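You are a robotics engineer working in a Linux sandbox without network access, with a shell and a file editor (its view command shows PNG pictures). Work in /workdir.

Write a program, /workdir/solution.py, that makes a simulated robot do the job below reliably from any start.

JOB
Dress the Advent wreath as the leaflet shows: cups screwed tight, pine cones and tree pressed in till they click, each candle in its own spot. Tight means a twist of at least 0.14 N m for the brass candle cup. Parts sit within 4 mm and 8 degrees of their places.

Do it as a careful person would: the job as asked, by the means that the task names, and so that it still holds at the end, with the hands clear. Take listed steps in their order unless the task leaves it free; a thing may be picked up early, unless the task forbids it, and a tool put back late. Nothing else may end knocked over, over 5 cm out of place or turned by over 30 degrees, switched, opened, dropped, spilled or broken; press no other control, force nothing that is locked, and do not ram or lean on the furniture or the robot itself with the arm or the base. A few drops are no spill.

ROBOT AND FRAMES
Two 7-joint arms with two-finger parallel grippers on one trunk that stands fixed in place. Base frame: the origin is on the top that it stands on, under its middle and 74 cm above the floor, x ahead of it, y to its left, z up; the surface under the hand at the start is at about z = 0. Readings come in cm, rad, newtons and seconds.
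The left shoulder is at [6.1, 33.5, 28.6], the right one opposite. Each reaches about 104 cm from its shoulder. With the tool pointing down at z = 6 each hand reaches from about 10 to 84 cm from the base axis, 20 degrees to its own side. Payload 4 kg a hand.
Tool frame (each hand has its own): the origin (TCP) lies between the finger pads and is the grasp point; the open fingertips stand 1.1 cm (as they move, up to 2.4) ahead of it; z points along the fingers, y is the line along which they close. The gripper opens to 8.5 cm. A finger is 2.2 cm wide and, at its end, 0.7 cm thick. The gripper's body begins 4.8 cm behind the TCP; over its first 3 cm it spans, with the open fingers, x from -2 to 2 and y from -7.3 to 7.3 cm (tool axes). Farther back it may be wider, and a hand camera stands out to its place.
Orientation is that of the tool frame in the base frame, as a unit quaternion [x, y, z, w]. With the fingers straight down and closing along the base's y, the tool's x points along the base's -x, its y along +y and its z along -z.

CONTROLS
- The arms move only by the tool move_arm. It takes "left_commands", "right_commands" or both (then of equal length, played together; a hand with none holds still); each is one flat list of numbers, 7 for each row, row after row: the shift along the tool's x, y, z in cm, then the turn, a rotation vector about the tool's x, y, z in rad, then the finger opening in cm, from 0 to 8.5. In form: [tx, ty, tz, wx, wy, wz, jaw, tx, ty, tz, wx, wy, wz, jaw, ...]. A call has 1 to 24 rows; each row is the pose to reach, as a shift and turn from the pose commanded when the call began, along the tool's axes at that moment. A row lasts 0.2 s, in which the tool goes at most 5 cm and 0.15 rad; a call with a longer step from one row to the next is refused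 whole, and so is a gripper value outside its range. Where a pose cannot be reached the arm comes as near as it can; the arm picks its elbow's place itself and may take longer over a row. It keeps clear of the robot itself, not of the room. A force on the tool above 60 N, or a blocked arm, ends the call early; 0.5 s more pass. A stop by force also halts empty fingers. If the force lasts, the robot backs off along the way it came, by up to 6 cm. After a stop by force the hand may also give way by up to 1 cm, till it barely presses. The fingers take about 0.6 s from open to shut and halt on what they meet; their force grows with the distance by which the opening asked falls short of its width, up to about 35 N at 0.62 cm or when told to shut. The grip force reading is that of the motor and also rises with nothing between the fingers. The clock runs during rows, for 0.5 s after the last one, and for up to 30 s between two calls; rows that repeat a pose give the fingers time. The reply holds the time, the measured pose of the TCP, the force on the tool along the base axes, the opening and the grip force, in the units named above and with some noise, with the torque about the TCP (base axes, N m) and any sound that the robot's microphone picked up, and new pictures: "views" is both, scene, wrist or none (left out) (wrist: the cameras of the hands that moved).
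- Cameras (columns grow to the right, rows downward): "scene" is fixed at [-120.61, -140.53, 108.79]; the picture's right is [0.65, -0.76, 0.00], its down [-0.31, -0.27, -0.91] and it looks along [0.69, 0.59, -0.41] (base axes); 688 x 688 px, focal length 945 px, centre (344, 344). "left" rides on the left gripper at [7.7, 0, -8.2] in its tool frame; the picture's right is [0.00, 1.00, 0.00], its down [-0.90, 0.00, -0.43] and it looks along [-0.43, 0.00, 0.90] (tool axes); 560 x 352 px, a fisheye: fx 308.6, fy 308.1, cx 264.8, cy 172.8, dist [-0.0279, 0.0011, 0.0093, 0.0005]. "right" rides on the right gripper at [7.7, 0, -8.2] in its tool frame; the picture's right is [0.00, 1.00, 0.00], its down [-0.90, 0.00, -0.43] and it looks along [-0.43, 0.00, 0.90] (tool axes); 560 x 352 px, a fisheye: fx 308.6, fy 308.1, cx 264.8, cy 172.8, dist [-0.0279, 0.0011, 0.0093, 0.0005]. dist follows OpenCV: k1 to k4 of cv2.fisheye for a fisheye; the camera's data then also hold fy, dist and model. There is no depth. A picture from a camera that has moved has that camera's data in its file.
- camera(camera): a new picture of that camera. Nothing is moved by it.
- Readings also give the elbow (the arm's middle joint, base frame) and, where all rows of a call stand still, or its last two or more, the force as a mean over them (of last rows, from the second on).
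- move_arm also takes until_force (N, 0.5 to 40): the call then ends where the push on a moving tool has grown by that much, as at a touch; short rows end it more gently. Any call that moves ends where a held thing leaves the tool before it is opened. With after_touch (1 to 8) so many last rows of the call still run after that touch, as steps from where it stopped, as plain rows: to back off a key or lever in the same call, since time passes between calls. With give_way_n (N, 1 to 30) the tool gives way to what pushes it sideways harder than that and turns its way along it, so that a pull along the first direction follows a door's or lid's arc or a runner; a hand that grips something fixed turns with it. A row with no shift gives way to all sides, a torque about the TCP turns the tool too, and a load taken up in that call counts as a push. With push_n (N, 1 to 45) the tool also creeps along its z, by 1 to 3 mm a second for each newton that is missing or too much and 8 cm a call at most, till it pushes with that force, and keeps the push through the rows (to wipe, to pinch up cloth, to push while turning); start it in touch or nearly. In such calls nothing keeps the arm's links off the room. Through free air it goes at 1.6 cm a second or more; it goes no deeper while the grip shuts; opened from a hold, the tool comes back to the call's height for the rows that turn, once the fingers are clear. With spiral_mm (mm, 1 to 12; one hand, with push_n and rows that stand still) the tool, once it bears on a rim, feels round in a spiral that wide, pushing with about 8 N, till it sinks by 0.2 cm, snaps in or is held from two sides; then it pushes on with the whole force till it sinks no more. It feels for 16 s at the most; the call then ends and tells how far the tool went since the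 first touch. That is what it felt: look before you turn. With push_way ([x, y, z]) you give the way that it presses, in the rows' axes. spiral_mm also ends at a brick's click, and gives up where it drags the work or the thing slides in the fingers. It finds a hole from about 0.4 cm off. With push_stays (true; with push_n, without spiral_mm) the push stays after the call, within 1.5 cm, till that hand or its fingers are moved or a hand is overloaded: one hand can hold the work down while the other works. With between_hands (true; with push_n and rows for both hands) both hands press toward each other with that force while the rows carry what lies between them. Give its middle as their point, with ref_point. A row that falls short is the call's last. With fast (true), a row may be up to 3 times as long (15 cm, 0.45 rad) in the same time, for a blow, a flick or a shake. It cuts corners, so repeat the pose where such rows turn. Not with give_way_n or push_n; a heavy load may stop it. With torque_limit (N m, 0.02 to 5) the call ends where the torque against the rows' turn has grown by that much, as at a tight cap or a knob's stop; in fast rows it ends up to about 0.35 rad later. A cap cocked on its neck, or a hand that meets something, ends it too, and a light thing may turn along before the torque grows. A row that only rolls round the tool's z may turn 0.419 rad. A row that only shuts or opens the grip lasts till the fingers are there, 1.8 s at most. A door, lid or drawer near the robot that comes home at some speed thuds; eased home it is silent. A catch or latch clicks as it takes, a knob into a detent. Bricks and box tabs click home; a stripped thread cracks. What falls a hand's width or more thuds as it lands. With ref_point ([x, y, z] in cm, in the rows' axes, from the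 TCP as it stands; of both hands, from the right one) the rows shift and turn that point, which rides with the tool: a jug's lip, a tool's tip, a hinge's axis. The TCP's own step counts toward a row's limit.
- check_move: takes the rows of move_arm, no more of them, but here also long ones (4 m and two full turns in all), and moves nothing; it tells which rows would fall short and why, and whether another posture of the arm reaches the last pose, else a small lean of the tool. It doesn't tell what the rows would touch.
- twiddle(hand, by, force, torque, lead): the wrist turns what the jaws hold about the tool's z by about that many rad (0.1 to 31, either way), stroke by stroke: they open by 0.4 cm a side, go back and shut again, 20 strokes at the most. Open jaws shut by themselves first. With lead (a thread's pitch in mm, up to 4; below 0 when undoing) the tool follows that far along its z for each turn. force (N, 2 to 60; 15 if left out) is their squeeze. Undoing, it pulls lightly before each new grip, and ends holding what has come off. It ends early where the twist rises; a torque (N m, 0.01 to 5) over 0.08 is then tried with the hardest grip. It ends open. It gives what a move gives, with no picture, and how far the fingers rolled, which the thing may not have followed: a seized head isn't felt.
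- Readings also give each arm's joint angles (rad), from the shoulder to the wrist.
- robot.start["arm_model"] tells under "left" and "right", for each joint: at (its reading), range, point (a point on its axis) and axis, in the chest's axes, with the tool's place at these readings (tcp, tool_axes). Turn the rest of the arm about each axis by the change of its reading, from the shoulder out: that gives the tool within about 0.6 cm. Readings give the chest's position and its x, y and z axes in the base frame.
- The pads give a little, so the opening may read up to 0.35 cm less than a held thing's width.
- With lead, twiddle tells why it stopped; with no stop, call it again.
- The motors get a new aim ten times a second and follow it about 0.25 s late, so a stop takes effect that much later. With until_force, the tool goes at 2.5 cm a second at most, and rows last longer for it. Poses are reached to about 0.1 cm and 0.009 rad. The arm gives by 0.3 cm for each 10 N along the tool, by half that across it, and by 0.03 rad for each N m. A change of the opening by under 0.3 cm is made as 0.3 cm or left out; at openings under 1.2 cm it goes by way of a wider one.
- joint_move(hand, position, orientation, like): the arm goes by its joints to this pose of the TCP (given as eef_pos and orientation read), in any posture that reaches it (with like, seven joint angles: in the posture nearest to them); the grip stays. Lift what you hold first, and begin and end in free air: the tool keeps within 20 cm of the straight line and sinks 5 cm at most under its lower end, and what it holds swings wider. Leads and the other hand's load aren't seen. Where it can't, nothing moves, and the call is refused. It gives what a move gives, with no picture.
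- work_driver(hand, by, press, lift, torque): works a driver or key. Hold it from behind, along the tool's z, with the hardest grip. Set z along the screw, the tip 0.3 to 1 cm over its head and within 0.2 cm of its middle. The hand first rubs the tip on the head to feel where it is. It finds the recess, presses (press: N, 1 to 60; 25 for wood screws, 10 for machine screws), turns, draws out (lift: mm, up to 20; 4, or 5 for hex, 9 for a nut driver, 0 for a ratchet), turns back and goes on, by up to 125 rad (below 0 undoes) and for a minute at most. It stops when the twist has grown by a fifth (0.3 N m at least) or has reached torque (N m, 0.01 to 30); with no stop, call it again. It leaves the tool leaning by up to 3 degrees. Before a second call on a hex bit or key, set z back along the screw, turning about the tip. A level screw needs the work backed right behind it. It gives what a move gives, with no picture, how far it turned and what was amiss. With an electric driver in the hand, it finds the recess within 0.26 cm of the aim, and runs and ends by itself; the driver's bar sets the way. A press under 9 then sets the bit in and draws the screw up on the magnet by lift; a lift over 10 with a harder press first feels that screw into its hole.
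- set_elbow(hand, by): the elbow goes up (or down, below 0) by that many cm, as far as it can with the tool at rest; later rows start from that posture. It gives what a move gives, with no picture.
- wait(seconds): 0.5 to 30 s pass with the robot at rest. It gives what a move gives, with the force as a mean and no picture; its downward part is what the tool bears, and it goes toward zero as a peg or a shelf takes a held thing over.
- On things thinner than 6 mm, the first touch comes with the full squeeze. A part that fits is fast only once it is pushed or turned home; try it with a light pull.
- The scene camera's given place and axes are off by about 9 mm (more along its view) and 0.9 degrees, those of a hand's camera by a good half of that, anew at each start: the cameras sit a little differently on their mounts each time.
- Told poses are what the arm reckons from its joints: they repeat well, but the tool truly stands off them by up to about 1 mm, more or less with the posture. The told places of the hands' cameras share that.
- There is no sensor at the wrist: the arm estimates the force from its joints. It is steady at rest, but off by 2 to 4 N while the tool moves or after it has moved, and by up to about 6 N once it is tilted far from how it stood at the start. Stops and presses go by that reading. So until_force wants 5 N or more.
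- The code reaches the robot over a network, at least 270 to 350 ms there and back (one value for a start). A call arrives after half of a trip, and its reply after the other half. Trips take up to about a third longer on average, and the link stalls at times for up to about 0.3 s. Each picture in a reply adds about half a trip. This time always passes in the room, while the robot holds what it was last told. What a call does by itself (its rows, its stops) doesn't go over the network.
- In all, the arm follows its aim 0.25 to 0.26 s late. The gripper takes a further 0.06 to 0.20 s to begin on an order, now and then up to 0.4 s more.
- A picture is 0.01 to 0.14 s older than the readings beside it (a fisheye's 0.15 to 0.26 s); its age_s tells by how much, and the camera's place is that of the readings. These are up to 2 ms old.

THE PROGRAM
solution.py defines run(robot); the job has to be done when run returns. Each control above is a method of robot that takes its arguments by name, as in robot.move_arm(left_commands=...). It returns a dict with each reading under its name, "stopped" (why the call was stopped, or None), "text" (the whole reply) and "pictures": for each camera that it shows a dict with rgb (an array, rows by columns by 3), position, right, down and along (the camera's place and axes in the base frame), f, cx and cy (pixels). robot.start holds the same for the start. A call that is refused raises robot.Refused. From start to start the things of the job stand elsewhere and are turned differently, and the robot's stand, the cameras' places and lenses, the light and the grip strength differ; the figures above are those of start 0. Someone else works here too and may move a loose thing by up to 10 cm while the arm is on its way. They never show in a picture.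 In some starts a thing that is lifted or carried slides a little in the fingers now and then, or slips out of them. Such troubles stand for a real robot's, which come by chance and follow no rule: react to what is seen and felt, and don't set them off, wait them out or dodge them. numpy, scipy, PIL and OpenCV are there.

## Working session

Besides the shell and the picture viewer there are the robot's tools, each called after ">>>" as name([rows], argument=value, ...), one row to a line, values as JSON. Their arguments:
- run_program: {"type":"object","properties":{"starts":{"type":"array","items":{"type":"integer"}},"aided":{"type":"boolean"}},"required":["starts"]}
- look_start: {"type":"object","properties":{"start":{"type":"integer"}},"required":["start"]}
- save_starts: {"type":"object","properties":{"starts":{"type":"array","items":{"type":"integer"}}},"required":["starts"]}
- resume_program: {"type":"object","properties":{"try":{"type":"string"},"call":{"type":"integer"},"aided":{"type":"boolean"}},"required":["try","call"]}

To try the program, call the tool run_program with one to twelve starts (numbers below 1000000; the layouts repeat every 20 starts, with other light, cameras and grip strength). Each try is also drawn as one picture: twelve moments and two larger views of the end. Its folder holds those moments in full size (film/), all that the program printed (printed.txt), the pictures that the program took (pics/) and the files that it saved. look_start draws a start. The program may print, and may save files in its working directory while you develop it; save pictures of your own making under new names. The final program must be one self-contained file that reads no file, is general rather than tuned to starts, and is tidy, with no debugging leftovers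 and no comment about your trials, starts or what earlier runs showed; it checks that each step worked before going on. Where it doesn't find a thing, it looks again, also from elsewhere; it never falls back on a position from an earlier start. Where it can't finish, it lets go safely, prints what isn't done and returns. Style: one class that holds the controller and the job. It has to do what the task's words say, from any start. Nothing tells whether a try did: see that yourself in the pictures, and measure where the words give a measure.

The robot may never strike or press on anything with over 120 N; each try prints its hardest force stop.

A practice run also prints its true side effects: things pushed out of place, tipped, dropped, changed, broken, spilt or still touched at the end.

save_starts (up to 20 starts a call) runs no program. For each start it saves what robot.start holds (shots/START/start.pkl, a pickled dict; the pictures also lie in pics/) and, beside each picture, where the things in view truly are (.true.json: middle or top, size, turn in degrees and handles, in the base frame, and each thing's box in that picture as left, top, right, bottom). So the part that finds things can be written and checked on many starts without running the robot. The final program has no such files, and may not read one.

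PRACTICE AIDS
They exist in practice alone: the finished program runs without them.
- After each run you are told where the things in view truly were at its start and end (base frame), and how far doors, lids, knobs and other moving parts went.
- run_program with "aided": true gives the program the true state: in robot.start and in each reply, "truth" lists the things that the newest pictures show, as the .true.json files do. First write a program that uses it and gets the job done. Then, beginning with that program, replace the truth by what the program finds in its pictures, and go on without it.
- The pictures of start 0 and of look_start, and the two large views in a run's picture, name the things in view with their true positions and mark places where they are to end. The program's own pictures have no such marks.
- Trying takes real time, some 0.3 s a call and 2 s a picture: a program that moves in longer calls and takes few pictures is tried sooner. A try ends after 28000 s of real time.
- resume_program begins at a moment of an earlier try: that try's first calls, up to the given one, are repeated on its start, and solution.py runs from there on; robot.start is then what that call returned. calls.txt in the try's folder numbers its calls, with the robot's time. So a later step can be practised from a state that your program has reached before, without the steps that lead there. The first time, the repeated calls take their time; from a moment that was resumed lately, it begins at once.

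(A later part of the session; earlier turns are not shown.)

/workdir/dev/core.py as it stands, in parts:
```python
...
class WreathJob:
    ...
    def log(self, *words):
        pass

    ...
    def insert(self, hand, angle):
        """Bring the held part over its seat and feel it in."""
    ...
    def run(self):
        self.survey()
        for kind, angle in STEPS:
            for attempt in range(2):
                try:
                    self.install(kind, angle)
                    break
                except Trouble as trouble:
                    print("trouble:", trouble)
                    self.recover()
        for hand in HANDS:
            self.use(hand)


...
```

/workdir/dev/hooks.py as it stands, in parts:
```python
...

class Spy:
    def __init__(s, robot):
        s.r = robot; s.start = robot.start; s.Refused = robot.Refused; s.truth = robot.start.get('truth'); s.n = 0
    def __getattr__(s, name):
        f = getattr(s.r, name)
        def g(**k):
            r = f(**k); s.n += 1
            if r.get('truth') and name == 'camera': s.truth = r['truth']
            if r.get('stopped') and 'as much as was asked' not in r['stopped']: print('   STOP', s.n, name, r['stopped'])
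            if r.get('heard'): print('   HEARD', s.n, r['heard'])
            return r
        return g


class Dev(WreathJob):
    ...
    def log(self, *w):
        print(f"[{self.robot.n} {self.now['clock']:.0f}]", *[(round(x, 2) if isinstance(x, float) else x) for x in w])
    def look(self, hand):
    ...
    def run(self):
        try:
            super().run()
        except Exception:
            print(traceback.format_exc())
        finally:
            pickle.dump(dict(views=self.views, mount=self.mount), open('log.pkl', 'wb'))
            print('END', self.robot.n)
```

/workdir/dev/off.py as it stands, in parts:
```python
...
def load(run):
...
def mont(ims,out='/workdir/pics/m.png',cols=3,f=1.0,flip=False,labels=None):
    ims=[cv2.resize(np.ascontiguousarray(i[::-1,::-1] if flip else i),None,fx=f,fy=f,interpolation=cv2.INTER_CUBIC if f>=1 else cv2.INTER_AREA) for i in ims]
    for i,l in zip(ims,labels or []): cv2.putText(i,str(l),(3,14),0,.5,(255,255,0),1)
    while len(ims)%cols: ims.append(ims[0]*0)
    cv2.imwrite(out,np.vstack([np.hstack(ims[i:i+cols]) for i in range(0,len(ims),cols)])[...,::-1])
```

```bash
cd /workdir && python3 - <<'E'
s=open('dev/hooks.py').read()
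s=s.replace("class Spy:","""LOG = open('log.txt', 'w', buffering=1)
def note(*w):
    line = ' '.join(str(x) for x in w); LOG.write(line + '\\n')
    if any(k in line for k in ('LOST', 'MOVED', 'Traceback', 'WRONG')): print(line[:1500] if 'Traceback' in line else line[:150])


class Spy:""")
s=s.replace("print('   STOP'","note('   STOP'").replace("print('   HEARD'","note('   HEARD'").replace("""        print(f"[{self.robot.n}""","""        note(f"[{self.robot.n}""").replace("print(traceback.format_exc())","note(traceback.format_exc())")
open('dev/hooks.py','w').write(s)
s=open('dev/core.py').read()
s=s.replace("""                    print("trouble:", trouble)""","""                    print("trouble:", trouble)
                    self.log("trouble:", trouble)""")
open('dev/core.py','w').write(s)
E
./mk hooks aid
```

```text
(no output)
```

>>> run_program(starts=[1,2,3,5,6,7,8,9,10,13,14,16], aided=true)

```text
start 1: the program ran to its end; ended at 962 s after 366 calls; force stops 0; side effects: none; picture: runs/010_start1/film.png
truly, at the start (base frame, cm): fir wreath middle [34.1, 6.0, 2.6], turned -88.0 degrees; cream advent candle middle [25.6, 30.8, 6.2], turned -90.0 degrees; green advent candle middle [25.7, 38.3, 5.5], turned -90.0 degrees; pink advent candle middle [33.6, 30.7, 4.7], turned -90.0 degrees; red advent candle middle [33.7, 38.2, 4.0], turned -90.0 degrees; brass candle cup middle [22.4, -19.1, 3.5], turned -82.0 degrees; brass candle cup middle [23.4, -26.5, 3.5], turned -82.0 degrees; brass candle cup middle [30.3, -18.0, 3.5], turned -82.0 degrees; brass candle cup middle [31.3, -25.4, 3.5], turned -82.0 degrees; pine cone middle [38.7, -16.8, 3.2], turned -82.0 degrees; pine cone middle [39.7, -24.2, 3.2], turned -82.0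 degrees; pine cone middle [40.8, -31.7, 3.2], turned -82.0 degrees; pine cone middle [32.4, -32.8, 3.2], turned -82.0 degrees; white wooden tree middle [42.2, 34.7, 5.9], turned -90.0 degrees; wreath leaflet middle [62.1, 33.6, 13.3], turned -90.0 degrees; second wreath parts board middle [33.0, -26.2, 1.3], turned -82.0 degrees
truly, at the end (base frame, cm): fir wreath middle [34.1, 6.0, 2.6], turned -88.0 degrees; cream advent candle middle [39.9, 1.0, 11.0], turned -135.0 degrees; green advent candle middle [39.6, 11.2, 10.3], turned -177.0 degrees; pink advent candle middle [29.4, 10.9, 9.5], turned -135.0 degrees; red advent candle middle [29.7, 0.7, 8.8], turned 165.0 degrees; brass candle cup middle [39.8, 1.0, 5.3], turned -110.0 degrees; brass candle cup middle [39.5, 11.2, 5.3], turned -36.0 degrees; brass candle cup middle [29.7, 0.7, 5.3], turned -80.0 degrees; brass candle cup middle [29.4, 10.9, 5.3], turned -66.0 degrees; pine cone middle [34.8, -1.2, 3.8], turned -117.0 degrees; pine cone middle [41.8, 6.2, 3.8], turned -100.0 degrees; pine cone middle [27.4, 5.8, 3.8], turned -35.0 degrees; pine cone middle [34.4, 13.2, 3.8], turned -109.0 degrees; white wooden tree middle [34.6, 6.0, 6.5], turned -135.0 degrees; first wreath parts board middle [35.2, 39.2, 0.9], turned -90.0 degrees; second wreath parts board middle [32.9, -26.2, 1.3], turned -82.0 degrees
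END 366

start 2: the program ran to its end; ended at 935 s after 339 calls; force stops 0; side effects: none; picture: runs/010_start2/film.png
truly, at the start (base frame, cm): fir wreath middle [35.0, 11.5, 2.6], turned -90.0 degrees; cream advent candle middle [23.4, 36.3, 6.2], turned -100.0 degrees; green advent candle middle [24.6, 43.7, 5.5], turned -100.0 degrees; pink advent candle middle [31.2, 35.0, 4.7], turned -100.0 degrees; red advent candle middle [32.5, 42.4, 4.0], turned -100.0 degrees; brass candle cup middle [20.5, -15.6, 3.5], turned -85.0 degrees; brass candle cup middle [21.1, -23.1, 3.5], turned -85.0 degrees; brass candle cup middle [28.5, -14.9, 3.5], turned -85.0 degrees; brass candle cup middle [29.1, -22.4, 3.5], turned -85.0 degrees; pine cone middle [36.9, -14.2, 3.2], turned -85.0 degrees; pine cone middle [37.6, -21.7, 3.2], turned -85.0 degrees; pine cone middle [38.2, -29.1, 3.2], turned -85.0 degrees; pine cone middle [29.7, -29.9, 3.2], turned -85.0 degrees; white wooden tree middle [40.3, 37.5, 5.9], turned -100.0 degrees; wreath leaflet middle [61.5, 37.5, 13.3], turned -90.0 degrees; second wreath parts board middle [30.7, -23.3, 1.3], turned -85.0 degrees
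truly, at the end (base frame, cm): fir wreath middle [35.0, 11.5, 2.6], turned -90.0 degrees; cream advent candle middle [40.6, 6.4, 11.0], turned -160.0 degrees; green advent candle middle [40.6, 16.6, 10.3], turned 170.0 degrees; pink advent candle middle [30.5, 16.6, 9.5], turned -130.0 degrees; red advent candle middle [30.4, 6.4, 8.8], turned -174.0 degrees; brass candle cup middle [40.6, 6.4, 5.3], turned -55.0 degrees; brass candle cup middle [40.6, 16.6, 5.3], turned -55.0 degrees; brass candle cup middle [30.4, 6.4, 5.3], turned -85.0 degrees; brass candle cup middle [30.4, 16.6, 5.3], turned -67.0 degrees; pine cone middle [35.5, 4.3, 3.8], turned -115.0 degrees; pine cone middle [42.7, 11.5, 3.8], turned -102.0 degrees; pine cone middle [28.3, 11.5, 3.8], turned -38.0 degrees; pine cone middle [35.5, 18.7, 3.8], turned 10.0 degrees; white wooden tree middle [35.5, 11.5, 6.5], turned -145.0 degrees; second wreath parts board middle [30.6, -23.2, 1.3], turned -85.0 degrees; first wreath parts board middle [34.1, 43.1, 0.9], turned -100.0 degrees
END 339

start 3: the program ran to its end; ended at 979 s after 362 calls; force stops 0; side effects: none; picture: runs/010_start3/film.png
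truly, at the start (base frame, cm): fir wreath middle [33.1, 7.0, 2.6], turned -93.0 degrees; cream advent candle middle [23.4, 30.0, 6.2], turned -90.0 degrees; green advent candle middle [23.4, 37.5, 5.5], turned -90.0 degrees; pink advent candle middle [31.4, 30.0, 4.7], turned -90.0 degrees; red advent candle middle [31.4, 37.5, 4.0], turned -90.0 degrees; brass candle cup middle [21.0, -15.9, 3.5], turned -93.0 degrees; brass candle cup middle [20.7, -23.3, 3.5], turned -93.0 degrees; brass candle cup middle [29.0, -16.2, 3.5], turned -93.0 degrees; brass candle cup middle [28.7, -23.7, 3.5], turned -93.0 degrees; pine cone middle [37.5, -16.6, 3.2], turned -93.0 degrees; pine cone middle [37.2, -24.1, 3.2], turned -93.0 degrees; pine cone middle [36.9, -31.6, 3.2], turned -93.0 degrees; pine cone middle [28.4, -31.2, 3.2], turned -93.0 degrees; white wooden tree middle [39.9, 34.0, 5.9], turned -90.0 degrees; second wreath parts board middle [30.2, -24.8, 1.3], turned -93.0 degrees; wreath leaflet middle [61.1, 36.1, 13.3], turned -86.0 degrees
truly, at the end (base frame, cm): fir wreath middle [33.2, 7.0, 2.6], turned -93.0 degrees; cream advent candle middle [38.5, 1.6, 11.0], turned -120.0 degrees; green advent candle middle [39.0, 11.8, 10.3], turned -180.0 degrees; pink advent candle middle [28.9, 12.3, 9.5], turned -135.0 degrees; red advent candle middle [28.3, 2.2, 8.8], turned 165.0 degrees; brass candle cup middle [38.5, 1.6, 5.3], turned -62.0 degrees; brass candle cup middle [39.0, 11.8, 5.3], turned -60.0 degrees; brass candle cup middle [28.3, 2.1, 5.3], turned -74.0 degrees; brass candle cup middle [28.9, 12.3, 5.3], turned -75.0 degrees; pine cone middle [33.3, -0.2, 3.8], turned -123.0 degrees; pine cone middle [40.9, 6.6, 3.8], turned -34.0 degrees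; pine cone middle [34.1, 14.2, 3.8], turned -63.0 degrees; pine cone middle [26.5, 7.3, 3.8], turned -48.0 degrees; white wooden tree middle [33.7, 7.0, 6.5], turned -135.0 degrees; first wreath parts board middle [32.9, 38.5, 0.9], turned -90.0 degrees; second wreath parts board middle [30.1, -24.8, 1.3], turned -93.0 degrees
END 362

start 5: the program ran to its end; ended at 899 s after 325 calls; force stops 0; side effects: none; picture: runs/010_start5/film.png
truly, at the start (base frame, cm): fir wreath middle [35.0, 11.2, 2.6], turned -93.0 degrees; cream advent candle middle [25.5, 35.0, 6.2], turned -90.0 degrees; green advent candle middle [25.5, 42.5, 5.5], turned -90.0 degrees; pink advent candle middle [33.5, 35.0, 4.7], turned -90.0 degrees; red advent candle middle [33.5, 42.5, 4.0], turned -90.0 degrees; brass candle cup middle [25.0, -13.3, 3.5], turned -87.0 degrees; brass candle cup middle [25.4, -20.8, 3.5], turned -87.0 degrees; brass candle cup middle [33.0, -12.9, 3.5], turned -87.0 degrees; brass candle cup middle [33.4, -20.4, 3.5], turned -87.0 degrees; pine cone middle [41.5, -12.4, 3.2], turned -87.0 degrees; pine cone middle [41.9, -19.9, 3.2], turned -87.0 degrees; pine cone middle [42.3, -27.4, 3.2], turned -87.0 degrees; pine cone middle [33.8, -27.9, 3.2], turned -87.0 degrees; white wooden tree middle [42.0, 39.0, 5.9], turned -90.0 degrees; wreath leaflet middle [61.5, 37.5, 13.3], turned -90.0 degrees; second wreath parts board middle [35.0, -21.3, 1.3], turned -87.0 degrees
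truly, at the end (base frame, cm): fir wreath middle [35.1, 11.1, 2.6], turned -93.0 degrees; cream advent candle middle [40.4, 5.8, 11.0], turned -135.0 degrees; green advent candle middle [40.9, 16.0, 10.3], turned -165.0 degrees; pink advent candle middle [30.7, 16.4, 9.5], turned -120.0 degrees; red advent candle middle [30.2, 6.3, 8.8], turned -180.0 degrees; brass candle cup middle [40.4, 5.8, 5.3], turned -115.0 degrees; brass candle cup middle [40.9, 16.0, 5.3], turned -53.0 degrees; brass candle cup middle [30.2, 6.3, 5.3], turned -70.0 degrees; brass candle cup middle [30.7, 16.5, 5.3], turned -68.0 degrees; pine cone middle [35.2, 3.9, 3.8], turned -98.0 degrees; pine cone middle [42.7, 10.8, 3.8], turned -100.0 degrees; pine cone middle [35.9, 18.3, 3.8], turned -74.0 degrees; pine cone middle [28.4, 11.5, 3.8], turned -59.0 degrees; white wooden tree middle [35.6, 11.1, 6.5], turned -150.0 degrees; first wreath parts board middle [35.0, 43.5, 0.9], turned -90.0 degrees; second wreath parts board middle [34.9, -21.3, 1.3], turned -87.0 degrees
END 325

start 6: the program ran to its end; ended at 942 s after 358 calls; force stops 1, the hardest at 60 N; side effects: none; picture: runs/010_start6/film.png
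truly, at the start (base frame, cm): fir wreath middle [32.8, 5.3, 2.6], turned -90.0 degrees; cream advent candle middle [24.1, 31.2, 6.2], turned -84.0 degrees; green advent candle middle [23.4, 38.7, 5.5], turned -84.0 degrees; pink advent candle middle [32.1, 32.0, 4.7], turned -84.0 degrees; red advent candle middle [31.3, 39.5, 4.0], turned -84.0 degrees; brass candle cup middle [24.3, -17.4, 3.5], turned -105.0 degrees; brass candle cup middle [22.4, -24.6, 3.5], turned -105.0 degrees; brass candle cup middle [32.0, -19.5, 3.5], turned -105.0 degrees; brass candle cup middle [30.1, -26.7, 3.5], turned -105.0 degrees; pine cone middle [40.3, -21.7, 3.2], turned -105.0 degrees; pine cone middle [38.3, -28.9, 3.2], turned -105.0 degrees; pine cone middle [36.4, -36.2, 3.2], turned -105.0 degrees; pine cone middle [28.2, -34.0, 3.2], turned -105.0 degrees; white wooden tree middle [40.1, 36.8, 5.9], turned -84.0 degrees; second wreath parts board middle [31.3, -28.1, 1.3], turned -105.0 degrees; wreath leaflet middle [61.1, 37.7, 13.3], turned -89.0 degrees
truly, at the end (base frame, cm): fir wreath middle [32.8, 5.2, 2.6], turned -90.0 degrees; cream advent candle middle [38.4, 0.1, 11.0], turned -129.0 degrees; green advent candle middle [38.5, 10.3, 10.3], turned -176.0 degrees; pink advent candle middle [28.2, 10.3, 9.5], turned -129.0 degrees; red advent candle middle [28.2, 0.1, 8.8], turned 171.0 degrees; brass candle cup middle [28.2, 0.1, 5.3], turned -87.0 degrees; brass candle cup middle [28.2, 10.3, 5.3], turned -45.0 degrees; brass candle cup middle [38.4, 0.1, 5.3], turned -103.0 degrees; brass candle cup middle [38.4, 10.3, 5.3], turned -72.0 degrees; pine cone middle [33.3, -2.0, 3.8], turned -105.0 degrees; pine cone middle [40.5, 5.2, 3.8], turned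 -105.0 degrees; pine cone middle [33.3, 12.4, 3.8], turned -75.0 degrees; pine cone middle [26.1, 5.2, 3.8], turned -60.0 degrees; white wooden tree middle [33.3, 5.2, 6.5], turned -124.0 degrees; second wreath parts board middle [31.3, -28.1, 1.3], turned -105.0 degrees; first wreath parts board middle [32.7, 40.6, 0.9], turned -84.0 degrees
END 358

start 7: the program ran to its end; ended at 963 s after 366 calls; force stops 0; side effects: none; picture: runs/010_start7/film.png
truly, at the start (base frame, cm): fir wreath middle [33.8, 6.3, 2.6], turned -89.0 degrees; cream advent candle middle [26.1, 30.7, 6.2], turned -71.0 degrees; green advent candle middle [23.7, 37.8, 5.5], turned -71.0 degrees; pink advent candle middle [33.7, 33.3, 4.7], turned -71.0 degrees; red advent candle middle [31.3, 40.4, 4.0], turned -71.0 degrees; brass candle cup middle [22.4, -20.3, 3.5], turned -80.0 degrees; brass candle cup middle [23.6, -27.7, 3.5], turned -80.0 degrees; brass candle cup middle [30.2, -19.0, 3.5], turned -80.0 degrees; brass candle cup middle [31.5, -26.4, 3.5], turned -80.0 degrees; pine cone middle [38.6, -17.5, 3.2], turned -80.0 degrees; pine cone middle [39.9, -24.9, 3.2], turned -80.0 degrees; pine cone middle [41.2, -32.3, 3.2], turned -80.0 degrees; pine cone middle [32.8, -33.7, 3.2], turned -80.0 degrees; white wooden tree middle [40.5, 39.8, 5.9], turned -71.0 degrees; second wreath parts board middle [33.2, -27.1, 1.3], turned -80.0 degrees; wreath leaflet middle [61.5, 32.5, 13.3], turned -90.0 degrees
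truly, at the end (base frame, cm): fir wreath middle [33.7, 6.2, 2.6], turned -89.0 degrees; cream advent candle middle [39.4, 1.2, 11.0], turned -116.0 degrees; green advent candle middle [39.3, 11.4, 10.3], turned -161.0 degrees; pink advent candle middle [29.0, 11.2, 9.5], turned -116.0 degrees; red advent candle middle [29.2, 1.0, 8.8], turned 169.0 degrees; brass candle cup middle [39.4, 1.2, 5.3], turned -93.0 degrees; brass candle cup middle [39.2, 11.3, 5.3], turned -35.0 degrees; brass candle cup middle [29.2, 1.0, 5.3], turned -77.0 degrees; brass candle cup middle [29.1, 11.2, 5.3], turned -32.0 degrees; pine cone middle [34.3, -1.0, 3.8], turned -115.0 degrees; pine cone middle [41.4, 6.3, 3.8], turned -115.0 degrees; pine cone middle [27.0, 6.1, 3.8], turned 58.0 degrees; pine cone middle [34.1, 13.4, 3.8], turned -32.0 degrees; white wooden tree middle [34.2, 6.2, 6.5], turned -130.0 degrees; second wreath parts board middle [33.1, -27.1, 1.3], turned -80.0 degrees; first wreath parts board middle [32.4, 41.8, 0.9], turned -71.0 degrees
END 366

start 8: the program ran to its end; ended at 957 s after 358 calls; force stops 0; side effects: none; picture: runs/010_start8/film.png
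truly, at the start (base frame, cm): fir wreath middle [31.8, 6.9, 2.6], turned -87.0 degrees; cream advent candle middle [23.3, 29.8, 6.2], turned -93.0 degrees; green advent candle middle [23.7, 37.3, 5.5], turned -93.0 degrees; pink advent candle middle [31.3, 29.4, 4.7], turned -93.0 degrees; red advent candle middle [31.6, 36.9, 4.0], turned -93.0 degrees; brass candle cup middle [23.0, -15.5, 3.5], turned -88.0 degrees; brass candle cup middle [23.2, -23.0, 3.5], turned -88.0 degrees; brass candle cup middle [31.0, -15.2, 3.5], turned -88.0 degrees; brass candle cup middle [31.2, -22.7, 3.5], turned -88.0 degrees; pine cone middle [39.5, -15.0, 3.2], turned -88.0 degrees; pine cone middle [39.7, -22.5, 3.2], turned -88.0 degrees; pine cone middle [39.9, -30.0, 3.2], turned -88.0 degrees; pine cone middle [31.4, -30.2, 3.2], turned -88.0 degrees; white wooden tree middle [40.0, 33.0, 5.9], turned -93.0 degrees; wreath leaflet middle [61.1, 30.5, 13.3], turned -91.0 degrees; second wreath parts board middle [32.7, -23.7, 1.3], turned -88.0 degrees
truly, at the end (base frame, cm): fir wreath middle [31.7, 6.9, 2.6], turned -87.0 degrees; cream advent candle middle [37.5, 2.1, 11.0], turned -123.0 degrees; green advent candle middle [37.0, 12.3, 10.3], turned 177.0 degrees; pink advent candle middle [26.8, 11.7, 9.5], turned -123.0 degrees; red advent candle middle [27.4, 1.6, 8.8], turned 162.0 degrees; brass candle cup middle [37.5, 2.1, 5.3], turned -58.0 degrees; brass candle cup middle [37.0, 12.3, 5.3], turned -58.0 degrees; brass candle cup middle [27.4, 1.6, 5.3], turned -72.0 degrees; brass candle cup middle [26.8, 11.7, 5.3], turned -70.0 degrees; pine cone middle [32.6, -0.3, 3.8], turned -179.0 degrees; pine cone middle [39.3, 7.3, 3.8], turned -89.0 degrees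; pine cone middle [31.8, 14.1, 3.8], turned -32.0 degrees; pine cone middle [25.0, 6.5, 3.8], turned 59.0 degrees; white wooden tree middle [32.2, 6.9, 6.5], turned -138.0 degrees; first wreath parts board middle [33.2, 37.8, 0.9], turned -93.0 degrees; second wreath parts board middle [32.7, -23.7, 1.3], turned -88.0 degrees
END 358

start 9: the program ran to its end; ended at 953 s after 350 calls; force stops 0; side effects: none; picture: runs/010_start9/film.png
truly, at the start (base frame, cm): fir wreath middle [34.4, 6.6, 2.6], turned -88.0 degrees; cream advent candle middle [26.5, 29.6, 6.2], turned -90.0 degrees; green advent candle middle [26.4, 37.1, 5.5], turned -90.0 degrees; pink advent candle middle [34.5, 29.7, 4.7], turned -90.0 degrees; red advent candle middle [34.4, 37.2, 4.0], turned -90.0 degrees; brass candle cup middle [23.9, -19.0, 3.5], turned -87.0 degrees; brass candle cup middle [24.3, -26.5, 3.5], turned -87.0 degrees; brass candle cup middle [31.9, -18.6, 3.5], turned -87.0 degrees; brass candle cup middle [32.3, -26.1, 3.5], turned -87.0 degrees; pine cone middle [40.4, -18.2, 3.2], turned -87.0 degrees; pine cone middle [40.8, -25.7, 3.2], turned -87.0 degrees; pine cone middle [41.1, -33.2, 3.2], turned -87.0 degrees; pine cone middle [32.6, -33.6, 3.2], turned -87.0 degrees; white wooden tree middle [43.0, 33.8, 5.9], turned -90.0 degrees; second wreath parts board middle [33.8, -27.1, 1.3], turned -87.0 degrees; wreath leaflet middle [61.5, 32.5, 13.3], turned -90.0 degrees
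truly, at the end (base frame, cm): fir wreath middle [34.6, 6.5, 2.6], turned -88.0 degrees; cream advent candle middle [40.3, 1.6, 11.0], turned -119.0 degrees; green advent candle middle [40.1, 11.8, 10.3], turned -179.0 degrees; pink advent candle middle [29.8, 11.5, 9.5], turned -134.0 degrees; red advent candle middle [30.1, 1.3, 8.8], turned 166.0 degrees; brass candle cup middle [40.3, 1.6, 5.3], turned -117.0 degrees; brass candle cup middle [40.0, 11.8, 5.3], turned -42.0 degrees; brass candle cup middle [30.1, 1.3, 5.3], turned -73.0 degrees; brass candle cup middle [29.9, 11.5, 5.3], turned -71.0 degrees; pine cone middle [35.3, -0.6, 3.8], turned -99.0 degrees; pine cone middle [42.3, 6.8, 3.8], turned -87.0 degrees; pine cone middle [27.9, 6.4, 3.8], turned -41.0 degrees; pine cone middle [34.9, 13.7, 3.8], turned -116.0 degrees; white wooden tree middle [35.1, 6.6, 6.5], turned -135.0 degrees; first wreath parts board middle [35.9, 38.2, 0.9], turned -90.0 degrees; second wreath parts board middle [33.8, -27.1, 1.3], turned -87.0 degrees
END 350

start 10: the program ran to its end; ended at 945 s after 363 calls; force stops 2, the hardest at 60 N; side effects: none; picture: runs/010_start10/film.png
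truly, at the start (base frame, cm): fir wreath middle [34.0, 6.7, 2.6], turned -88.0 degrees; cream advent candle middle [24.6, 29.6, 6.2], turned -88.0 degrees; green advent candle middle [24.3, 37.1, 5.5], turned -88.0 degrees; pink advent candle middle [32.6, 29.9, 4.7], turned -88.0 degrees; red advent candle middle [32.3, 37.4, 4.0], turned -88.0 degrees; brass candle cup middle [26.4, -20.2, 3.5], turned -90.0 degrees; brass candle cup middle [26.4, -27.7, 3.5], turned -90.0 degrees; brass candle cup middle [34.4, -20.2, 3.5], turned -90.0 degrees; brass candle cup middle [34.4, -27.7, 3.5], turned -90.0 degrees; pine cone middle [42.9, -20.2, 3.2], turned -90.0 degrees; pine cone middle [42.9, -27.7, 3.2], turned -90.0 degrees; pine cone middle [42.9, -35.2, 3.2], turned -90.0 degrees; pine cone middle [34.4, -35.2, 3.2], turned -90.0 degrees; white wooden tree middle [41.0, 34.2, 5.9], turned -88.0 degrees; second wreath parts board middle [35.9, -28.7, 1.3], turned -90.0 degrees; wreath leaflet middle [61.5, 32.5, 13.3], turned -90.0 degrees
truly, at the end (base frame, cm): fir wreath middle [34.0, 6.7, 2.6], turned -89.0 degrees; cream advent candle middle [39.7, 1.7, 11.0], turned -118.0 degrees; green advent candle middle [39.5, 11.9, 10.3], turned -178.0 degrees; pink advent candle middle [29.3, 11.7, 9.5], turned -133.0 degrees; red advent candle middle [29.5, 1.5, 8.8], turned 167.0 degrees; brass candle cup middle [39.7, 1.7, 5.3], turned -119.0 degrees; brass candle cup middle [39.5, 11.9, 5.3], turned -44.0 degrees; brass candle cup middle [29.5, 1.5, 5.3], turned -73.0 degrees; brass candle cup middle [29.3, 11.7, 5.3], turned -73.0 degrees; pine cone middle [34.7, -0.5, 3.8], turned 180.0 degrees; pine cone middle [41.7, 6.9, 3.8], turned -91.0 degrees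; pine cone middle [34.4, 13.9, 3.9], turned -62.0 degrees; pine cone middle [27.3, 6.5, 3.8], turned -45.0 degrees; white wooden tree middle [34.5, 6.7, 6.5], turned -132.0 degrees; first wreath parts board middle [33.8, 38.4, 0.9], turned -88.0 degrees; second wreath parts board middle [35.9, -28.7, 1.3], turned -90.0 degrees
END 363

start 13: the program ran to its end; ended at 933 s after 356 calls; force stops 0; side effects: none; picture: runs/010_start13/film.png
truly, at the start (base frame, cm): fir wreath middle [33.2, 6.3, 2.6], turned -90.0 degrees; cream advent candle middle [24.1, 31.6, 6.2], turned -93.0 degrees; green advent candle middle [24.4, 39.1, 5.5], turned -93.0 degrees; pink advent candle middle [32.0, 31.2, 4.7], turned -93.0 degrees; red advent candle middle [32.4, 38.7, 4.0], turned -93.0 degrees; brass candle cup middle [27.2, -19.6, 3.5], turned -95.0 degrees; brass candle cup middle [26.5, -27.1, 3.5], turned -95.0 degrees; brass candle cup middle [35.1, -20.3, 3.5], turned -95.0 degrees; brass candle cup middle [34.4, -27.8, 3.5], turned -95.0 degrees; pine cone middle [43.6, -21.1, 3.2], turned -95.0 degrees; pine cone middle [42.9, -28.6, 3.2], turned -95.0 degrees; pine cone middle [42.2, -36.1, 3.2], turned -95.0 degrees; pine cone middle [33.7, -35.3, 3.2], turned -95.0 degrees; white wooden tree middle [40.7, 34.7, 5.9], turned -93.0 degrees; second wreath parts board middle [35.8, -28.9, 1.3], turned -95.0 degrees; wreath leaflet middle [60.9, 33.5, 13.3], turned -89.0 degrees
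truly, at the end (base frame, cm): fir wreath middle [33.3, 6.2, 2.6], turned -90.0 degrees; cream advent candle middle [38.9, 1.1, 11.0], turned -144.0 degrees; green advent candle middle [38.8, 11.3, 10.3], turned -153.0 degrees; pink advent candle middle [28.6, 11.2, 9.5], turned -138.0 degrees; red advent candle middle [28.7, 1.0, 8.8], turned 162.0 degrees; brass candle cup middle [38.9, 1.1, 5.3], turned -109.0 degrees; brass candle cup middle [38.8, 11.3, 5.3], turned -50.0 degrees; brass candle cup middle [28.7, 1.0, 5.3], turned -89.0 degrees; brass candle cup middle [28.6, 11.2, 5.3], turned -68.0 degrees; pine cone middle [33.8, -1.0, 3.8], turned -112.0 degrees; pine cone middle [41.0, 6.2, 3.8], turned -111.0 degrees; pine cone middle [33.7, 13.4, 3.8], turned -7.0 degrees; pine cone middle [26.6, 6.1, 3.8], turned 39.0 degrees; white wooden tree middle [33.8, 6.2, 6.5], turned -138.0 degrees; first wreath parts board middle [34.0, 39.6, 0.9], turned -93.0 degrees; second wreath parts board middle [35.8, -28.9, 1.3], turned -95.0 degrees
END 356

start 14: the program ran to its end; ended at 1013 s after 359 calls; force stops 0; side effects: none; picture: runs/010_start14/film.png
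truly, at the start (base frame, cm): fir wreath middle [27.2, 11.2, 2.6], turned -90.0 degrees; cream advent candle middle [18.6, 32.8, 6.2], turned -88.0 degrees; green advent candle middle [18.3, 40.3, 5.5], turned -88.0 degrees; pink advent candle middle [26.6, 33.1, 4.7], turned -88.0 degrees; red advent candle middle [43.6, 32.1, 3.8], turned -69.0 degrees; brass candle cup middle [19.1, -15.0, 3.5], turned -82.0 degrees; brass candle cup middle [20.1, -22.4, 3.5], turned -82.0 degrees; brass candle cup middle [27.0, -13.9, 3.5], turned -82.0 degrees; brass candle cup middle [28.1, -21.3, 3.5], turned -82.0 degrees; pine cone middle [35.4, -12.6, 3.2], turned -82.0 degrees; pine cone middle [36.5, -20.1, 3.2], turned -82.0 degrees; pine cone middle [37.5, -27.5, 3.2], turned -82.0 degrees; pine cone middle [29.1, -28.7, 3.2], turned -82.0 degrees; white wooden tree middle [34.9, 37.4, 5.9], turned -88.0 degrees; second wreath parts board middle [29.7, -22.1, 1.3], turned -82.0 degrees; wreath leaflet middle [56.5, 37.5, 13.3], turned -90.0 degrees
truly, at the end (base frame, cm): fir wreath middle [27.1, 11.1, 2.6], turned -90.0 degrees; cream advent candle middle [32.7, 6.0, 11.0], turned -133.0 degrees; green advent candle middle [32.6, 16.2, 10.3], turned 167.0 degrees; pink advent candle middle [22.4, 16.1, 9.5], turned -133.0 degrees; red advent candle middle [22.5, 6.0, 8.8], turned 172.0 degrees; brass candle cup middle [32.7, 6.1, 5.3], turned -51.0 degrees; brass candle cup middle [32.6, 16.3, 5.3], turned -52.0 degrees; brass candle cup middle [22.5, 6.0, 5.3], turned -82.0 degrees; brass candle cup middle [22.4, 16.2, 5.3], turned -52.0 degrees; pine cone middle [27.6, 3.9, 3.8], turned -27.0 degrees; pine cone middle [34.7, 11.2, 3.8], turned -119.0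 degrees; pine cone middle [27.5, 18.3, 3.8], turned -58.0 degrees; pine cone middle [20.3, 11.1, 3.8], turned 47.0 degrees; white wooden tree middle [27.5, 11.1, 6.5], turned -146.0 degrees; first wreath parts board middle [27.8, 41.6, 0.9], turned -88.0 degrees; second wreath parts board middle [29.5, -22.0, 1.3], turned -82.0 degrees
END 359

start 16: the program ran to its end; ended at 973 s after 349 calls; force stops 0; side effects: none; picture: runs/010_start16/film.png
truly, at the start (base frame, cm): fir wreath middle [30.3, 12.0, 2.6], turned -91.0 degrees; cream advent candle middle [20.3, 36.8, 6.2], turned -87.0 degrees; green advent candle middle [19.9, 44.3, 5.5], turned -87.0 degrees; pink advent candle middle [28.3, 37.2, 4.7], turned -87.0 degrees; red advent candle middle [27.9, 44.7, 4.0], turned -87.0 degrees; brass candle cup middle [9.6, -5.0, 1.7], turned 41.0 degrees; brass candle cup middle [19.3, -17.9, 3.5], turned -87.0 degrees; brass candle cup middle [27.0, -10.0, 3.5], turned -87.0 degrees; brass candle cup middle [27.3, -17.5, 3.5], turned -87.0 degrees; pine cone middle [35.5, -9.6, 3.2], turned -87.0 degrees; pine cone middle [35.8, -17.1, 3.2], turned -87.0 degrees; pine cone middle [36.2, -24.6, 3.2], turned -87.0 degrees; pine cone middle [27.7, -25.0, 3.2], turned -87.0 degrees; white wooden tree middle [36.6, 41.6, 5.9], turned -87.0 degrees; wreath leaflet middle [57.5, 35.5, 13.3], turned -90.0 degrees; second wreath parts board middle [28.9, -18.5, 1.3], turned -87.0 degrees
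truly, at the end (base frame, cm): fir wreath middle [30.0, 11.8, 2.6], turned -92.0 degrees; cream advent candle middle [35.5, 6.5, 11.0], turned -147.0 degrees; green advent candle middle [35.8, 16.7, 10.3], turned -177.0 degrees; pink advent candle middle [25.6, 17.0, 9.5], turned -147.0 degrees; red advent candle middle [25.2, 6.8, 8.8], turned 169.0 degrees; brass candle cup middle [35.5, 6.5, 5.3], turned 72.0 degrees; brass candle cup middle [35.8, 16.7, 5.3], turned -41.0 degrees; brass candle cup middle [25.3, 6.8, 5.3], turned -71.0 degrees; brass candle cup middle [25.6, 17.0, 5.3], turned -57.0 degrees; pine cone middle [30.3, 4.6, 3.8], turned -13.0 degrees; pine cone middle [37.7, 11.6, 3.8], turned -102.0 degrees; pine cone middle [23.3, 12.0, 3.8], turned -73.0 degrees; pine cone middle [30.7, 19.0, 3.8], turned -147.0 degrees; white wooden tree middle [30.5, 11.8, 6.5], turned -147.0 degrees; first wreath parts board middle [29.4, 45.8, 0.9], turned -87.0 degrees; second wreath parts board middle [28.8, -18.5, 1.3], turned -87.0 degrees
END 349
```

```bash
cd /workdir; ls runs; for s in 1 2 3 5 6 7 8 9 10 13 14 16; do echo "== $s"; grep -nE "BIG|MOVED|LOST|trouble|STOP" runs/010_start$s/log.txt | grep -v "twiddle\|it sank" | cut -c1-260; done
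```

```text
002_start1
003_start0
004_start0
005_start0
006_start0
007_start0
008_start0
009_start11
009_start12
009_start18
009_start4
010_start1
010_start10
010_start13
010_start14
010_start16
010_start2
010_start3
010_start5
010_start6
010_start7
010_start8
010_start9
== 1
157:[333 907]    view 97 insert:527 true-in-hand err [ 0.09 -0.02  0.29] tilt 0 vs 0 gap 2.18 BIG
159:[336 910]    view 98 insert:532 true-in-hand err [ 0.11 -0.    0.31] tilt 0 vs 0 gap 2.18 BIG
== 2
== 3
== 5
== 6
65:[155 612]    view 47 pick:497 true-in-hand err [0.1  0.02 0.73] tilt 2 vs 1 gap 2.76 BIG
67:[157 616]    view 48 insert:527 true-in-hand err [0.04 0.08 0.7 ] tilt 2 vs 1 gap 2.73 BIG
69:[162 621]    view 49 insert:532 true-in-hand err [0.04 0.18 0.62] tilt 3 vs 1 gap 2.76 BIG
113:   STOP 239 move_arm stopped in row 6 (right hand): the force on the tool passed its limit at 60 N (the readings are from after the stop); the commanded pose is now the measured one
156:[326 891]    view 97 insert:527 true-in-hand err [ 0.03 -0.05  0.36] tilt 0 vs 0 gap 2.16 BIG
158:[331 896]    view 98 insert:532 true-in-hand err [0.11 0.01 0.27] tilt 0 vs 0 gap 2.16 BIG
== 7
== 8
144:[298 862]    view 90 insert:527 true-in-hand err [-0.05 -0.05  0.25] tilt 0 vs 0 gap 2.17 BIG
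== 9
== 10
122:[252 768]    view 76 insert:527 true-in-hand err [-0.01  0.07 -0.26] tilt 7 vs 0 gap 3.17 BIG
129:   STOP 261 move_arm stopped in row 6 (right hand): the force on the tool passed its limit at 60 N (the readings are from after the stop); the commanded pose is now the measured one
131:   STOP 262 move_arm stopped in row 6 (right hand): the force on the tool passed its limit at 60 N (the readings are from after the stop); the commanded pose is now the measured one
== 13
157:[326 882]    view 98 insert:532 true-in-hand err [0.04 0.05 0.27] tilt 0 vs 0 gap 2.15 BIG
== 14
== 16
```

```bash
cd /workdir && sed -n 100,118p runs/010_start6/log.txt | cut -c1-250; echo; sed -n 112,136p runs/010_start10/log.txt | cut -c1-250; echo; grep -h "press 25\|press 35\|press 45" runs/010_start*/log.txt | cut -c1-100 | head -70
```

```text
[219 718] plan cone [ 28.2 -34.    0.4] [0. 0. 1.] (np.float64(1.1158597274545126), 'right', array([ 28.38, -34.  ,   4.89,   0.  ,   0.13]))
[219 718] travel right [ 28.38 -34.    11.89   0.     0.13] height 13.89 score 1.8
[226 732] gripped 3.09 (array([ 0.39, -0.  ,  4.48]), array([-0.13,  0.  , -0.99]))
[227 732]    view 67 pick:494 true-in-hand err [-0.    0.01  0.  ] tilt 0 vs 0 gap 3.09 
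[229 733]    view 68 pick:497 true-in-hand err [0.   0.05 0.01] tilt 0 vs 0 gap 3.09 
[229 733] travel right [26.25  5.3  12.89  0.79  0.13] height 14.89 score 1.8
[231 738]    view 69 insert:527 true-in-hand err [-0.11  0.08 -0.14] tilt 5 vs 0 gap 3.09 
[231 738] wreath 1 [33.32  5.14 -3.14] true [33.3   5.2  -3.14]
[236 743]    view 70 insert:532 true-in-hand err [-0.03 -0.03 -0.13] tilt 5 vs 0 gap 3.09 
[237 746] touch [26.19  5.15  2.1 ] [26.12  5.15  2.4 ] [1.9, -0.5, 0.0] 
   STOP 238 move_arm stopped in row 2 (right hand): it sank and bears again, or is held from two sides; the commanded pose is now the measured one
   HEARD 238 snap
[238 750] press 10 {'spiral_mm': 4} [26.23  5.18  0.76] [1.1, -0.9, 1.1] snap stopped in row 2 (right hand): it sank and bears again, or is held from two sides; the commanded pose is now the measured one
   STOP 239 move_arm stopped in row 6 (right hand): the force on the tool passed its limit at 60 N (the readings are from after the stop); the commanded pose is now the measured one
[239 752] press 25 {} [26.27  5.29  0.38] [0.7, -0.2, 1.6] snap stopped in row 6 (right hand): the force on the tool passed its limit at 60 N (the readings are from after the stop); the commanded pose is now the measured one
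[242 755] plan cone [ 36.4 -36.2   0.4] [0. 0. 1.] (np.float64(1.7931366657612504), 'right', array([ 36.4, -36.2,   4.9,   0. ,   0. ]))
[242 755] travel right [ 36.4 -36.2  11.9   0.    0. ] height 11.9 score 1.8
[249 770] gripped 3.09 (array([ 0.  , -0.  ,  4.57]), array([-0.,  0., -1.]))
[250 770]    view 74 pick:494 true-in-hand err [-0. -0. -0.] tilt 1 vs 0 gap 3.09 

   STOP 237 move_arm stopped in row 2 (right hand): it sank and bears again, or is held from two sides; the commanded pose is now the measured one
   HEARD 237 snap
[237 741] press 10 {'spiral_mm': 4} [27.34  6.56  0.97] [1.3, 1.8, -0.3] snap stopped in row 2 (right hand): it sank and bears again, or is held from two sides; the commanded pose is now the measured one
[238 743] press 25 {} [27.41  6.61  0.68] [0.0, -5.2, 23.1] snap None
[241 746] plan cone [ 42.9 -35.2   0.4] [0. 0. 1.] (np.float64(1.7354280556056743), 'right', array([ 42.9, -35.2,   4.9,   0. ,   0. ]))
[241 746] travel right [ 42.9 -35.2  11.9   0.    0. ] height 11.9 score 1.8
[247 760] gripped 3.2 (array([0.04, 0.  , 4.44]), array([-0.01, -0.  , -1.  ]))
[248 760]    view 74 pick:494 true-in-hand err [-0.    0.01 -0.  ] tilt 0 vs 0 gap 3.2 
[250 763]    view 75 pick:497 true-in-hand err [-0.    0.05 -0.04] tilt 1 vs 0 gap 3.2 
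[250 763] travel right [34.39 13.79 12.84  0.52  0.01] height 18.84 score 1.8
[252 768]    view 76 insert:527 true-in-hand err [-0.01  0.07 -0.26] tilt 7 vs 0 gap 3.17 BIG
[252 768] wreath 1 [34.51  6.67 -3.12] true [34.5   6.71 -3.12]
[257 773]    view 77 insert:532 true-in-hand err [-0.04  0.03 -0.17] tilt 7 vs 0 gap 3.17 
[258 776] touch [34.42 13.84  2.14] [34.37 13.87  2.4 ] [0.6, 0.2, 0.7] 
   STOP 259 move_arm stopped in row 2 (right hand): it sank and bears again, or is held from two sides; the commanded pose is now the measured one
[259 782] press 10 {'spiral_mm': 4} [34.54 13.67  1.4 ] [2.3, 2.3, 0.7]  stopped in row 2 (right hand): it sank and bears again, or is held from two sides; the commanded pose is now the measured one
[260 784] press 25 {} [34.62 13.73  1.21] [-1.6, -3.5, 22.9]  None
   STOP 261 move_arm stopped in row 6 (right hand): the force on the tool passed its limit at 60 N (the readings are from after the stop); the commanded pose is now the measured one
[261 786] press 35 {} [34.74 13.87  0.34] [1.0, -1.4, -1.4]  stopped in row 6 (right hand): the force on the tool passed its limit at 60 N (the readings are from after the stop); the commanded pose is now the measured one
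   STOP 262 move_arm stopped in row 6 (right hand): the force on the tool passed its limit at 60 N (the readings are from after the stop); the commanded pose is now the measured one
[262 788] press 45 {} [34.83 14.    0.41] [2.6, 0.1, 0.3]  stopped in row 6 (right hand): the force on the tool passed its limit at 60 N (the readings are from after the stop); the commanded pose is now the measured one
[265 791] plan red [32.3  37.4   0.25] [0. 0. 1.] (np.float64(2.6875064004340605), 'left', array([32.3 , 37.4 ,  6.15,  0.79,  0.  ]))
[265 791] travel right [ 29.   -33.02  30.     0.    -0.35] height 30.0 score 1.8
[268 800] travel left [32.3  37.4  13.15  0.79  0.  ] height 30.0 score 1.8
[277 813] gripped 2.21 (array([ 0.02, -0.  ,  5.92]), array([-0.,  0., -1.]))

[166 629] press 25 {} [34.74  5.95  0.95] [-1.0, 4.0, 24.1] snap None
[194 681] press 25 {} [34.77 -1.19  0.71] [-0.4, -2.4, 24.5] snap None
[219 719] press 25 {} [41.76  6.28  0.83] [-5.3, -5.9, 24.8] snap None
[243 758] press 25 {} [27.36  5.85  0.86] [-2.8, -4.7, 24.5] snap None
[265 797] press 25 {} [34.27 13.29  0.83] [-3.0, -5.2, 24.4] snap None
[168 627] press 25 {} [34.59  6.49  0.76] [-0.7, 4.3, 24.5] snap None
[194 670] press 25 {} [34.62 -0.46  0.84] [-2.6, -3.4, 25.0] snap None
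[213 702] press 25 {} [41.78  6.96  0.68] [-3.1, -5.1, 23.0] snap None
[238 743] press 25 {} [27.41  6.61  0.68] [0.0, -5.2, 23.1] snap None
[260 784] press 25 {} [34.62 13.73  1.21] [-1.6, -3.5, 22.9]  None
[261 786] press 35 {} [34.74 13.87  0.34] [1.0, -1.4, -1.4]  stopped in row 6 (right hand): the forc
[262 788] press 45 {} [34.83 14.    0.41] [2.6, 0.1, 0.3]  stopped in row 6 (right hand): the force 
[163 613] press 25 {} [33.89  6.09  0.93] [-6.4, 4.2, 25.4] snap None
[191 660] press 25 {} [33.82 -1.    0.86] [-8.3, -5.1, 26.0] snap None
[211 695] press 25 {} [40.98  6.24  0.92] [-5.2, -6.7, 24.8] snap None
[234 734] press 25 {} [26.49  6.09  0.98] [-4.5, -5.2, 25.3] snap None
[260 778] press 25 {} [33.73 13.35  0.91] [-6.3, -6.8, 24.8] snap None
[168 684] press 25 {} [27.57 11.02  0.64] [-1.8, -0.2, 24.0] snap None
[192 729] press 25 {} [27.65  3.97  0.57] [-2.4, -6.0, 21.3] snap None
[219 773] press 25 {} [34.89 11.39  0.33] [-2.2, -6.7, 19.7] snap None
[244 814] press 25 {} [20.42 11.08  0.44] [0.8, -5.9, 21.0] snap None
[264 850] press 25 {} [27.6  18.39  0.46] [-1.9, -7.4, 19.8] snap None
[168 657] press 25 {} [30.58 11.67  1.01] [-4.1, 1.6, 23.5] snap None
[189 699] press 25 {} [30.36  4.55  0.92] [-1.3, -5.3, 25.6] snap None
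[215 743] press 25 {} [37.78 11.59  0.89] [-2.9, -5.7, 26.0] snap None
[239 781] press 25 {} [23.39 12.02  0.91] [1.5, -6.1, 24.4] snap None
[258 816] press 25 {} [30.74 18.96  0.98] [-0.9, -5.6, 24.9] snap None
[159 633] press 25 {} [35.57 11.38  0.98] [-2.2, 4.2, 24.7] snap None
[184 676] press 25 {} [35.54  4.31  0.85] [-3.1, -5.8, 24.2] snap None
[206 714] press 25 {} [42.66 11.5   0.97] [-6.7, -7.3, 25.0] snap None
[224 746] press 25 {} [28.39 11.55  0.81] [-1.1, -7.1, 22.3] snap None
[247 784] press 25 {} [35.56 18.77  0.64] [-1.2, -7.3, 21.0] snap None
[169 643] press 25 {} [33.69  6.83  0.81] [-3.1, 7.4, 24.8] snap None
[196 691] press 25 {} [33.31 -0.19  0.63] [-4.5, -6.0, 23.2] snap None
[219 731] press 25 {} [40.87  6.6   0.65] [-5.6, -8.4, 21.6] snap None
[242 772] press 25 {} [26.56  7.42  0.84] [-3.6, -4.5, 23.5] snap None
[263 808] press 25 {} [34.11 14.22  0.74] [-4.6, -6.9, 22.5] snap None
[142 602] press 25 {} [35.62 11.05  1.03] [-4.1, 0.5, 23.1] snap None
[170 647] press 25 {} [35.31  4.03  0.52] [-3.8, -5.6, 21.8] snap None
[191 680] press 25 {} [42.87 10.94  0.54] [-5.5, -8.0, 20.9] snap None
[213 715] press 25 {} [28.36 11.51  0.84] [-1.9, -7.3, 24.3] snap None
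[233 751] press 25 {} [35.95 18.38  0.72] [-3.8, -8.2, 23.2] snap None
[165 635] press 25 {} [33.35  5.09  0.71] [-3.7, 5.3, 24.0] snap None
[192 678] press 25 {} [33.41 -1.91  0.37] [-2.3, -3.5, 19.9] snap None
[216 714] press 25 {} [40.64  5.37  0.36] [-3.7, -3.4, 20.0] snap None
[239 752] press 25 {} [26.27  5.29  0.38] [0.7, -0.2, 1.6] snap stopped in row 6 (right hand): the f
[261 788] press 25 {} [33.48 12.46  0.47] [-1.2, -5.1, 19.3] snap None
[169 639] press 25 {} [34.36  6.05  0.69] [-1.4, 2.6, 22.9] snap None
[197 684] press 25 {} [34.49 -0.96  0.63] [-4.9, -3.4, 23.5] snap None
[220 718] press 25 {} [41.58  6.36  0.63] [-4.4, -2.4, 24.3] snap None
[244 758] press 25 {} [27.06  6.01  0.77] [-6.7, -3.5, 25.1] snap None
[269 802] press 25 {} [34.27 13.4   0.85] [-5.3, -6.6, 25.1] snap None
[161 631] press 25 {} [32.3   6.76  0.61] [-1.2, 4.1, 24.1] snap None
[188 677] press 25 {} [32.56 -0.21  0.5 ] [-1.7, -3.4, 20.3] snap None
[210 713] press 25 {} [39.44  7.45  0.42] [-1.3, -4.2, 23.3] snap None
[233 752] press 25 {} [24.94  6.57  0.34] [-3.0, -6.4, 20.5] snap None
[254 791] press 25 {} [31.84 14.23  0.38] [-0.6, -4.3, 19.2] snap None
[158 631] press 25 {} [35.22  6.45  0.75] [-2.9, 4.9, 24.4] snap None
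[183 675] press 25 {} [35.41 -0.52  0.25] [-2.6, -2.7, 20.3] snap None
[206 714] press 25 {} [42.35  6.92  0.47] [-5.1, -5.3, 25.0] snap None
[228 751] press 25 {} [27.98  6.45  0.52] [-3.8, -1.8, 20.0] snap None
[250 789] press 25 {} [34.89 13.71  0.35] [-3.5, -5.9, 21.2] snap None
```

```bash
cd /workdir && grep -h "touch" runs/010_start*/log.txt | python3 -c "
import sys,re,numpy as np
R=[]
for l in sys.stdin:
    n=[float(x) for x in re.findall(r'-?\d+\.?\d*',l.split('touch')[1])]
    R.append(n[:9])
R=np.array(R)
for m in (4.5,2.4,7.0):
    A=R[R[:,5]==m]; print(m,len(A)); print(np.sort(A[:,2]))
"; grep -h "twiddle" runs/010_start*/log.txt | grep -v "None\|STOP" | awk '{print $4}' | sort -n | tr '\n' ' '; grep -c "it sank" runs/010_start*/log.txt
```

```text
4.5 48
[3.87 3.87 3.88 3.88 3.88 3.88 3.89 3.89 3.89 3.89 3.89 3.89 3.89 3.9
 3.9  3.9  3.9  3.9  3.9  3.9  3.9  3.91 3.91 3.91 3.91 3.91 3.91 3.91
 3.91 3.92 3.93 3.93 3.93 3.94 3.94 3.94 3.94 3.94 4.11 4.33 4.37 4.42
 4.46 4.48 4.51 4.51 4.52 4.52]
2.4 60
[0.97 0.99 1.01 1.01 1.02 1.06 1.07 1.08 1.09 1.09 1.09 1.1  1.1  1.1
 1.1  1.1  1.11 1.11 1.12 1.13 1.13 1.13 1.13 1.13 1.13 1.14 1.14 1.14
 1.15 1.15 1.16 1.16 1.19 1.65 2.1  2.14 2.14 2.15 2.15 2.16 2.16 2.18
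 2.18 2.18 2.19 2.2  2.2  2.2  2.2  2.2  2.21 2.21 2.21 2.21 2.22 2.22
 2.23 2.24 2.38 2.4 ]
7.0 48
[4.98 4.98 4.98 4.99 4.99 5.   5.   5.   5.01 5.01 5.01 5.01 5.01 5.01
 5.02 5.02 5.02 5.02 5.02 5.02 5.03 5.03 5.03 5.04 5.04 5.04 5.05 5.05
 5.05 5.05 5.06 5.06 5.06 5.06 5.07 5.08 5.08 5.08 5.08 5.08 5.08 5.09
 5.09 5.23 5.26 5.27 5.3  6.89]
18.15 18.2 18.22 18.22 18.38 18.38 18.39 18.39 18.39 18.39 18.43 18.5 18.5 18.5 18.55 18.55 18.55 18.55 18.55 18.55 18.55 18.55 18.57 18.57 18.57 18.57 18.67 18.67 18.68 18.69 18.73 18.73 18.73 18.73 18.73 18.73 18.73 18.73 18.73 18.73 18.73 18.73 18.73 18.76 18.9 18.9 18.9 19.09 runs/010_start1/log.txt:6
runs/010_start10/log.txt:8
runs/010_start13/log.txt:6
runs/010_start14/log.txt:10
runs/010_start16/log.txt:2
runs/010_start2/log.txt:2
runs/010_start3/log.txt:4
runs/010_start5/log.txt:4
runs/010_start6/log.txt:4
runs/010_start7/log.txt:8
runs/010_start8/log.txt:4
runs/010_start9/log.txt:10
```

```bash
cd /workdir
cat > /tmp/a.py <<'E'
import sys; sys.path.insert(0,'/workdir/dev')
from off import *
J,V=load('009_start4')
ims=[V[i].rgb for i in (0,2,4)]
J,V=load('009_start18')
print([(v.index,v.tag) for v in V if 'lost' in v.tag or 'recover' in v.tag])
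ims+=[V[i].rgb for i in (0,1,2)]+[v.rgb for v in V if 'lost' in v.tag or 'recover' in v.tag][:3]
mont(ims,cols=3)
ims=[];L=[]
for r in sorted(glob.glob('/workdir/runs/0[01][890]_*')):
    J,V=load(r); ims+= [V[0].rgb,V[10].rgb]; L+=[r[-7:],'']
mont(ims,out='/workdir/pics/m2.png',cols=6,f=.5,labels=L)
E
python3 /tmp/a.py
```

```text
[(76, 'lost:723'), (77, 'recover:731'), (78, 'recover:731'), (79, 'recover:731'), (80, 'recover:731')]
```

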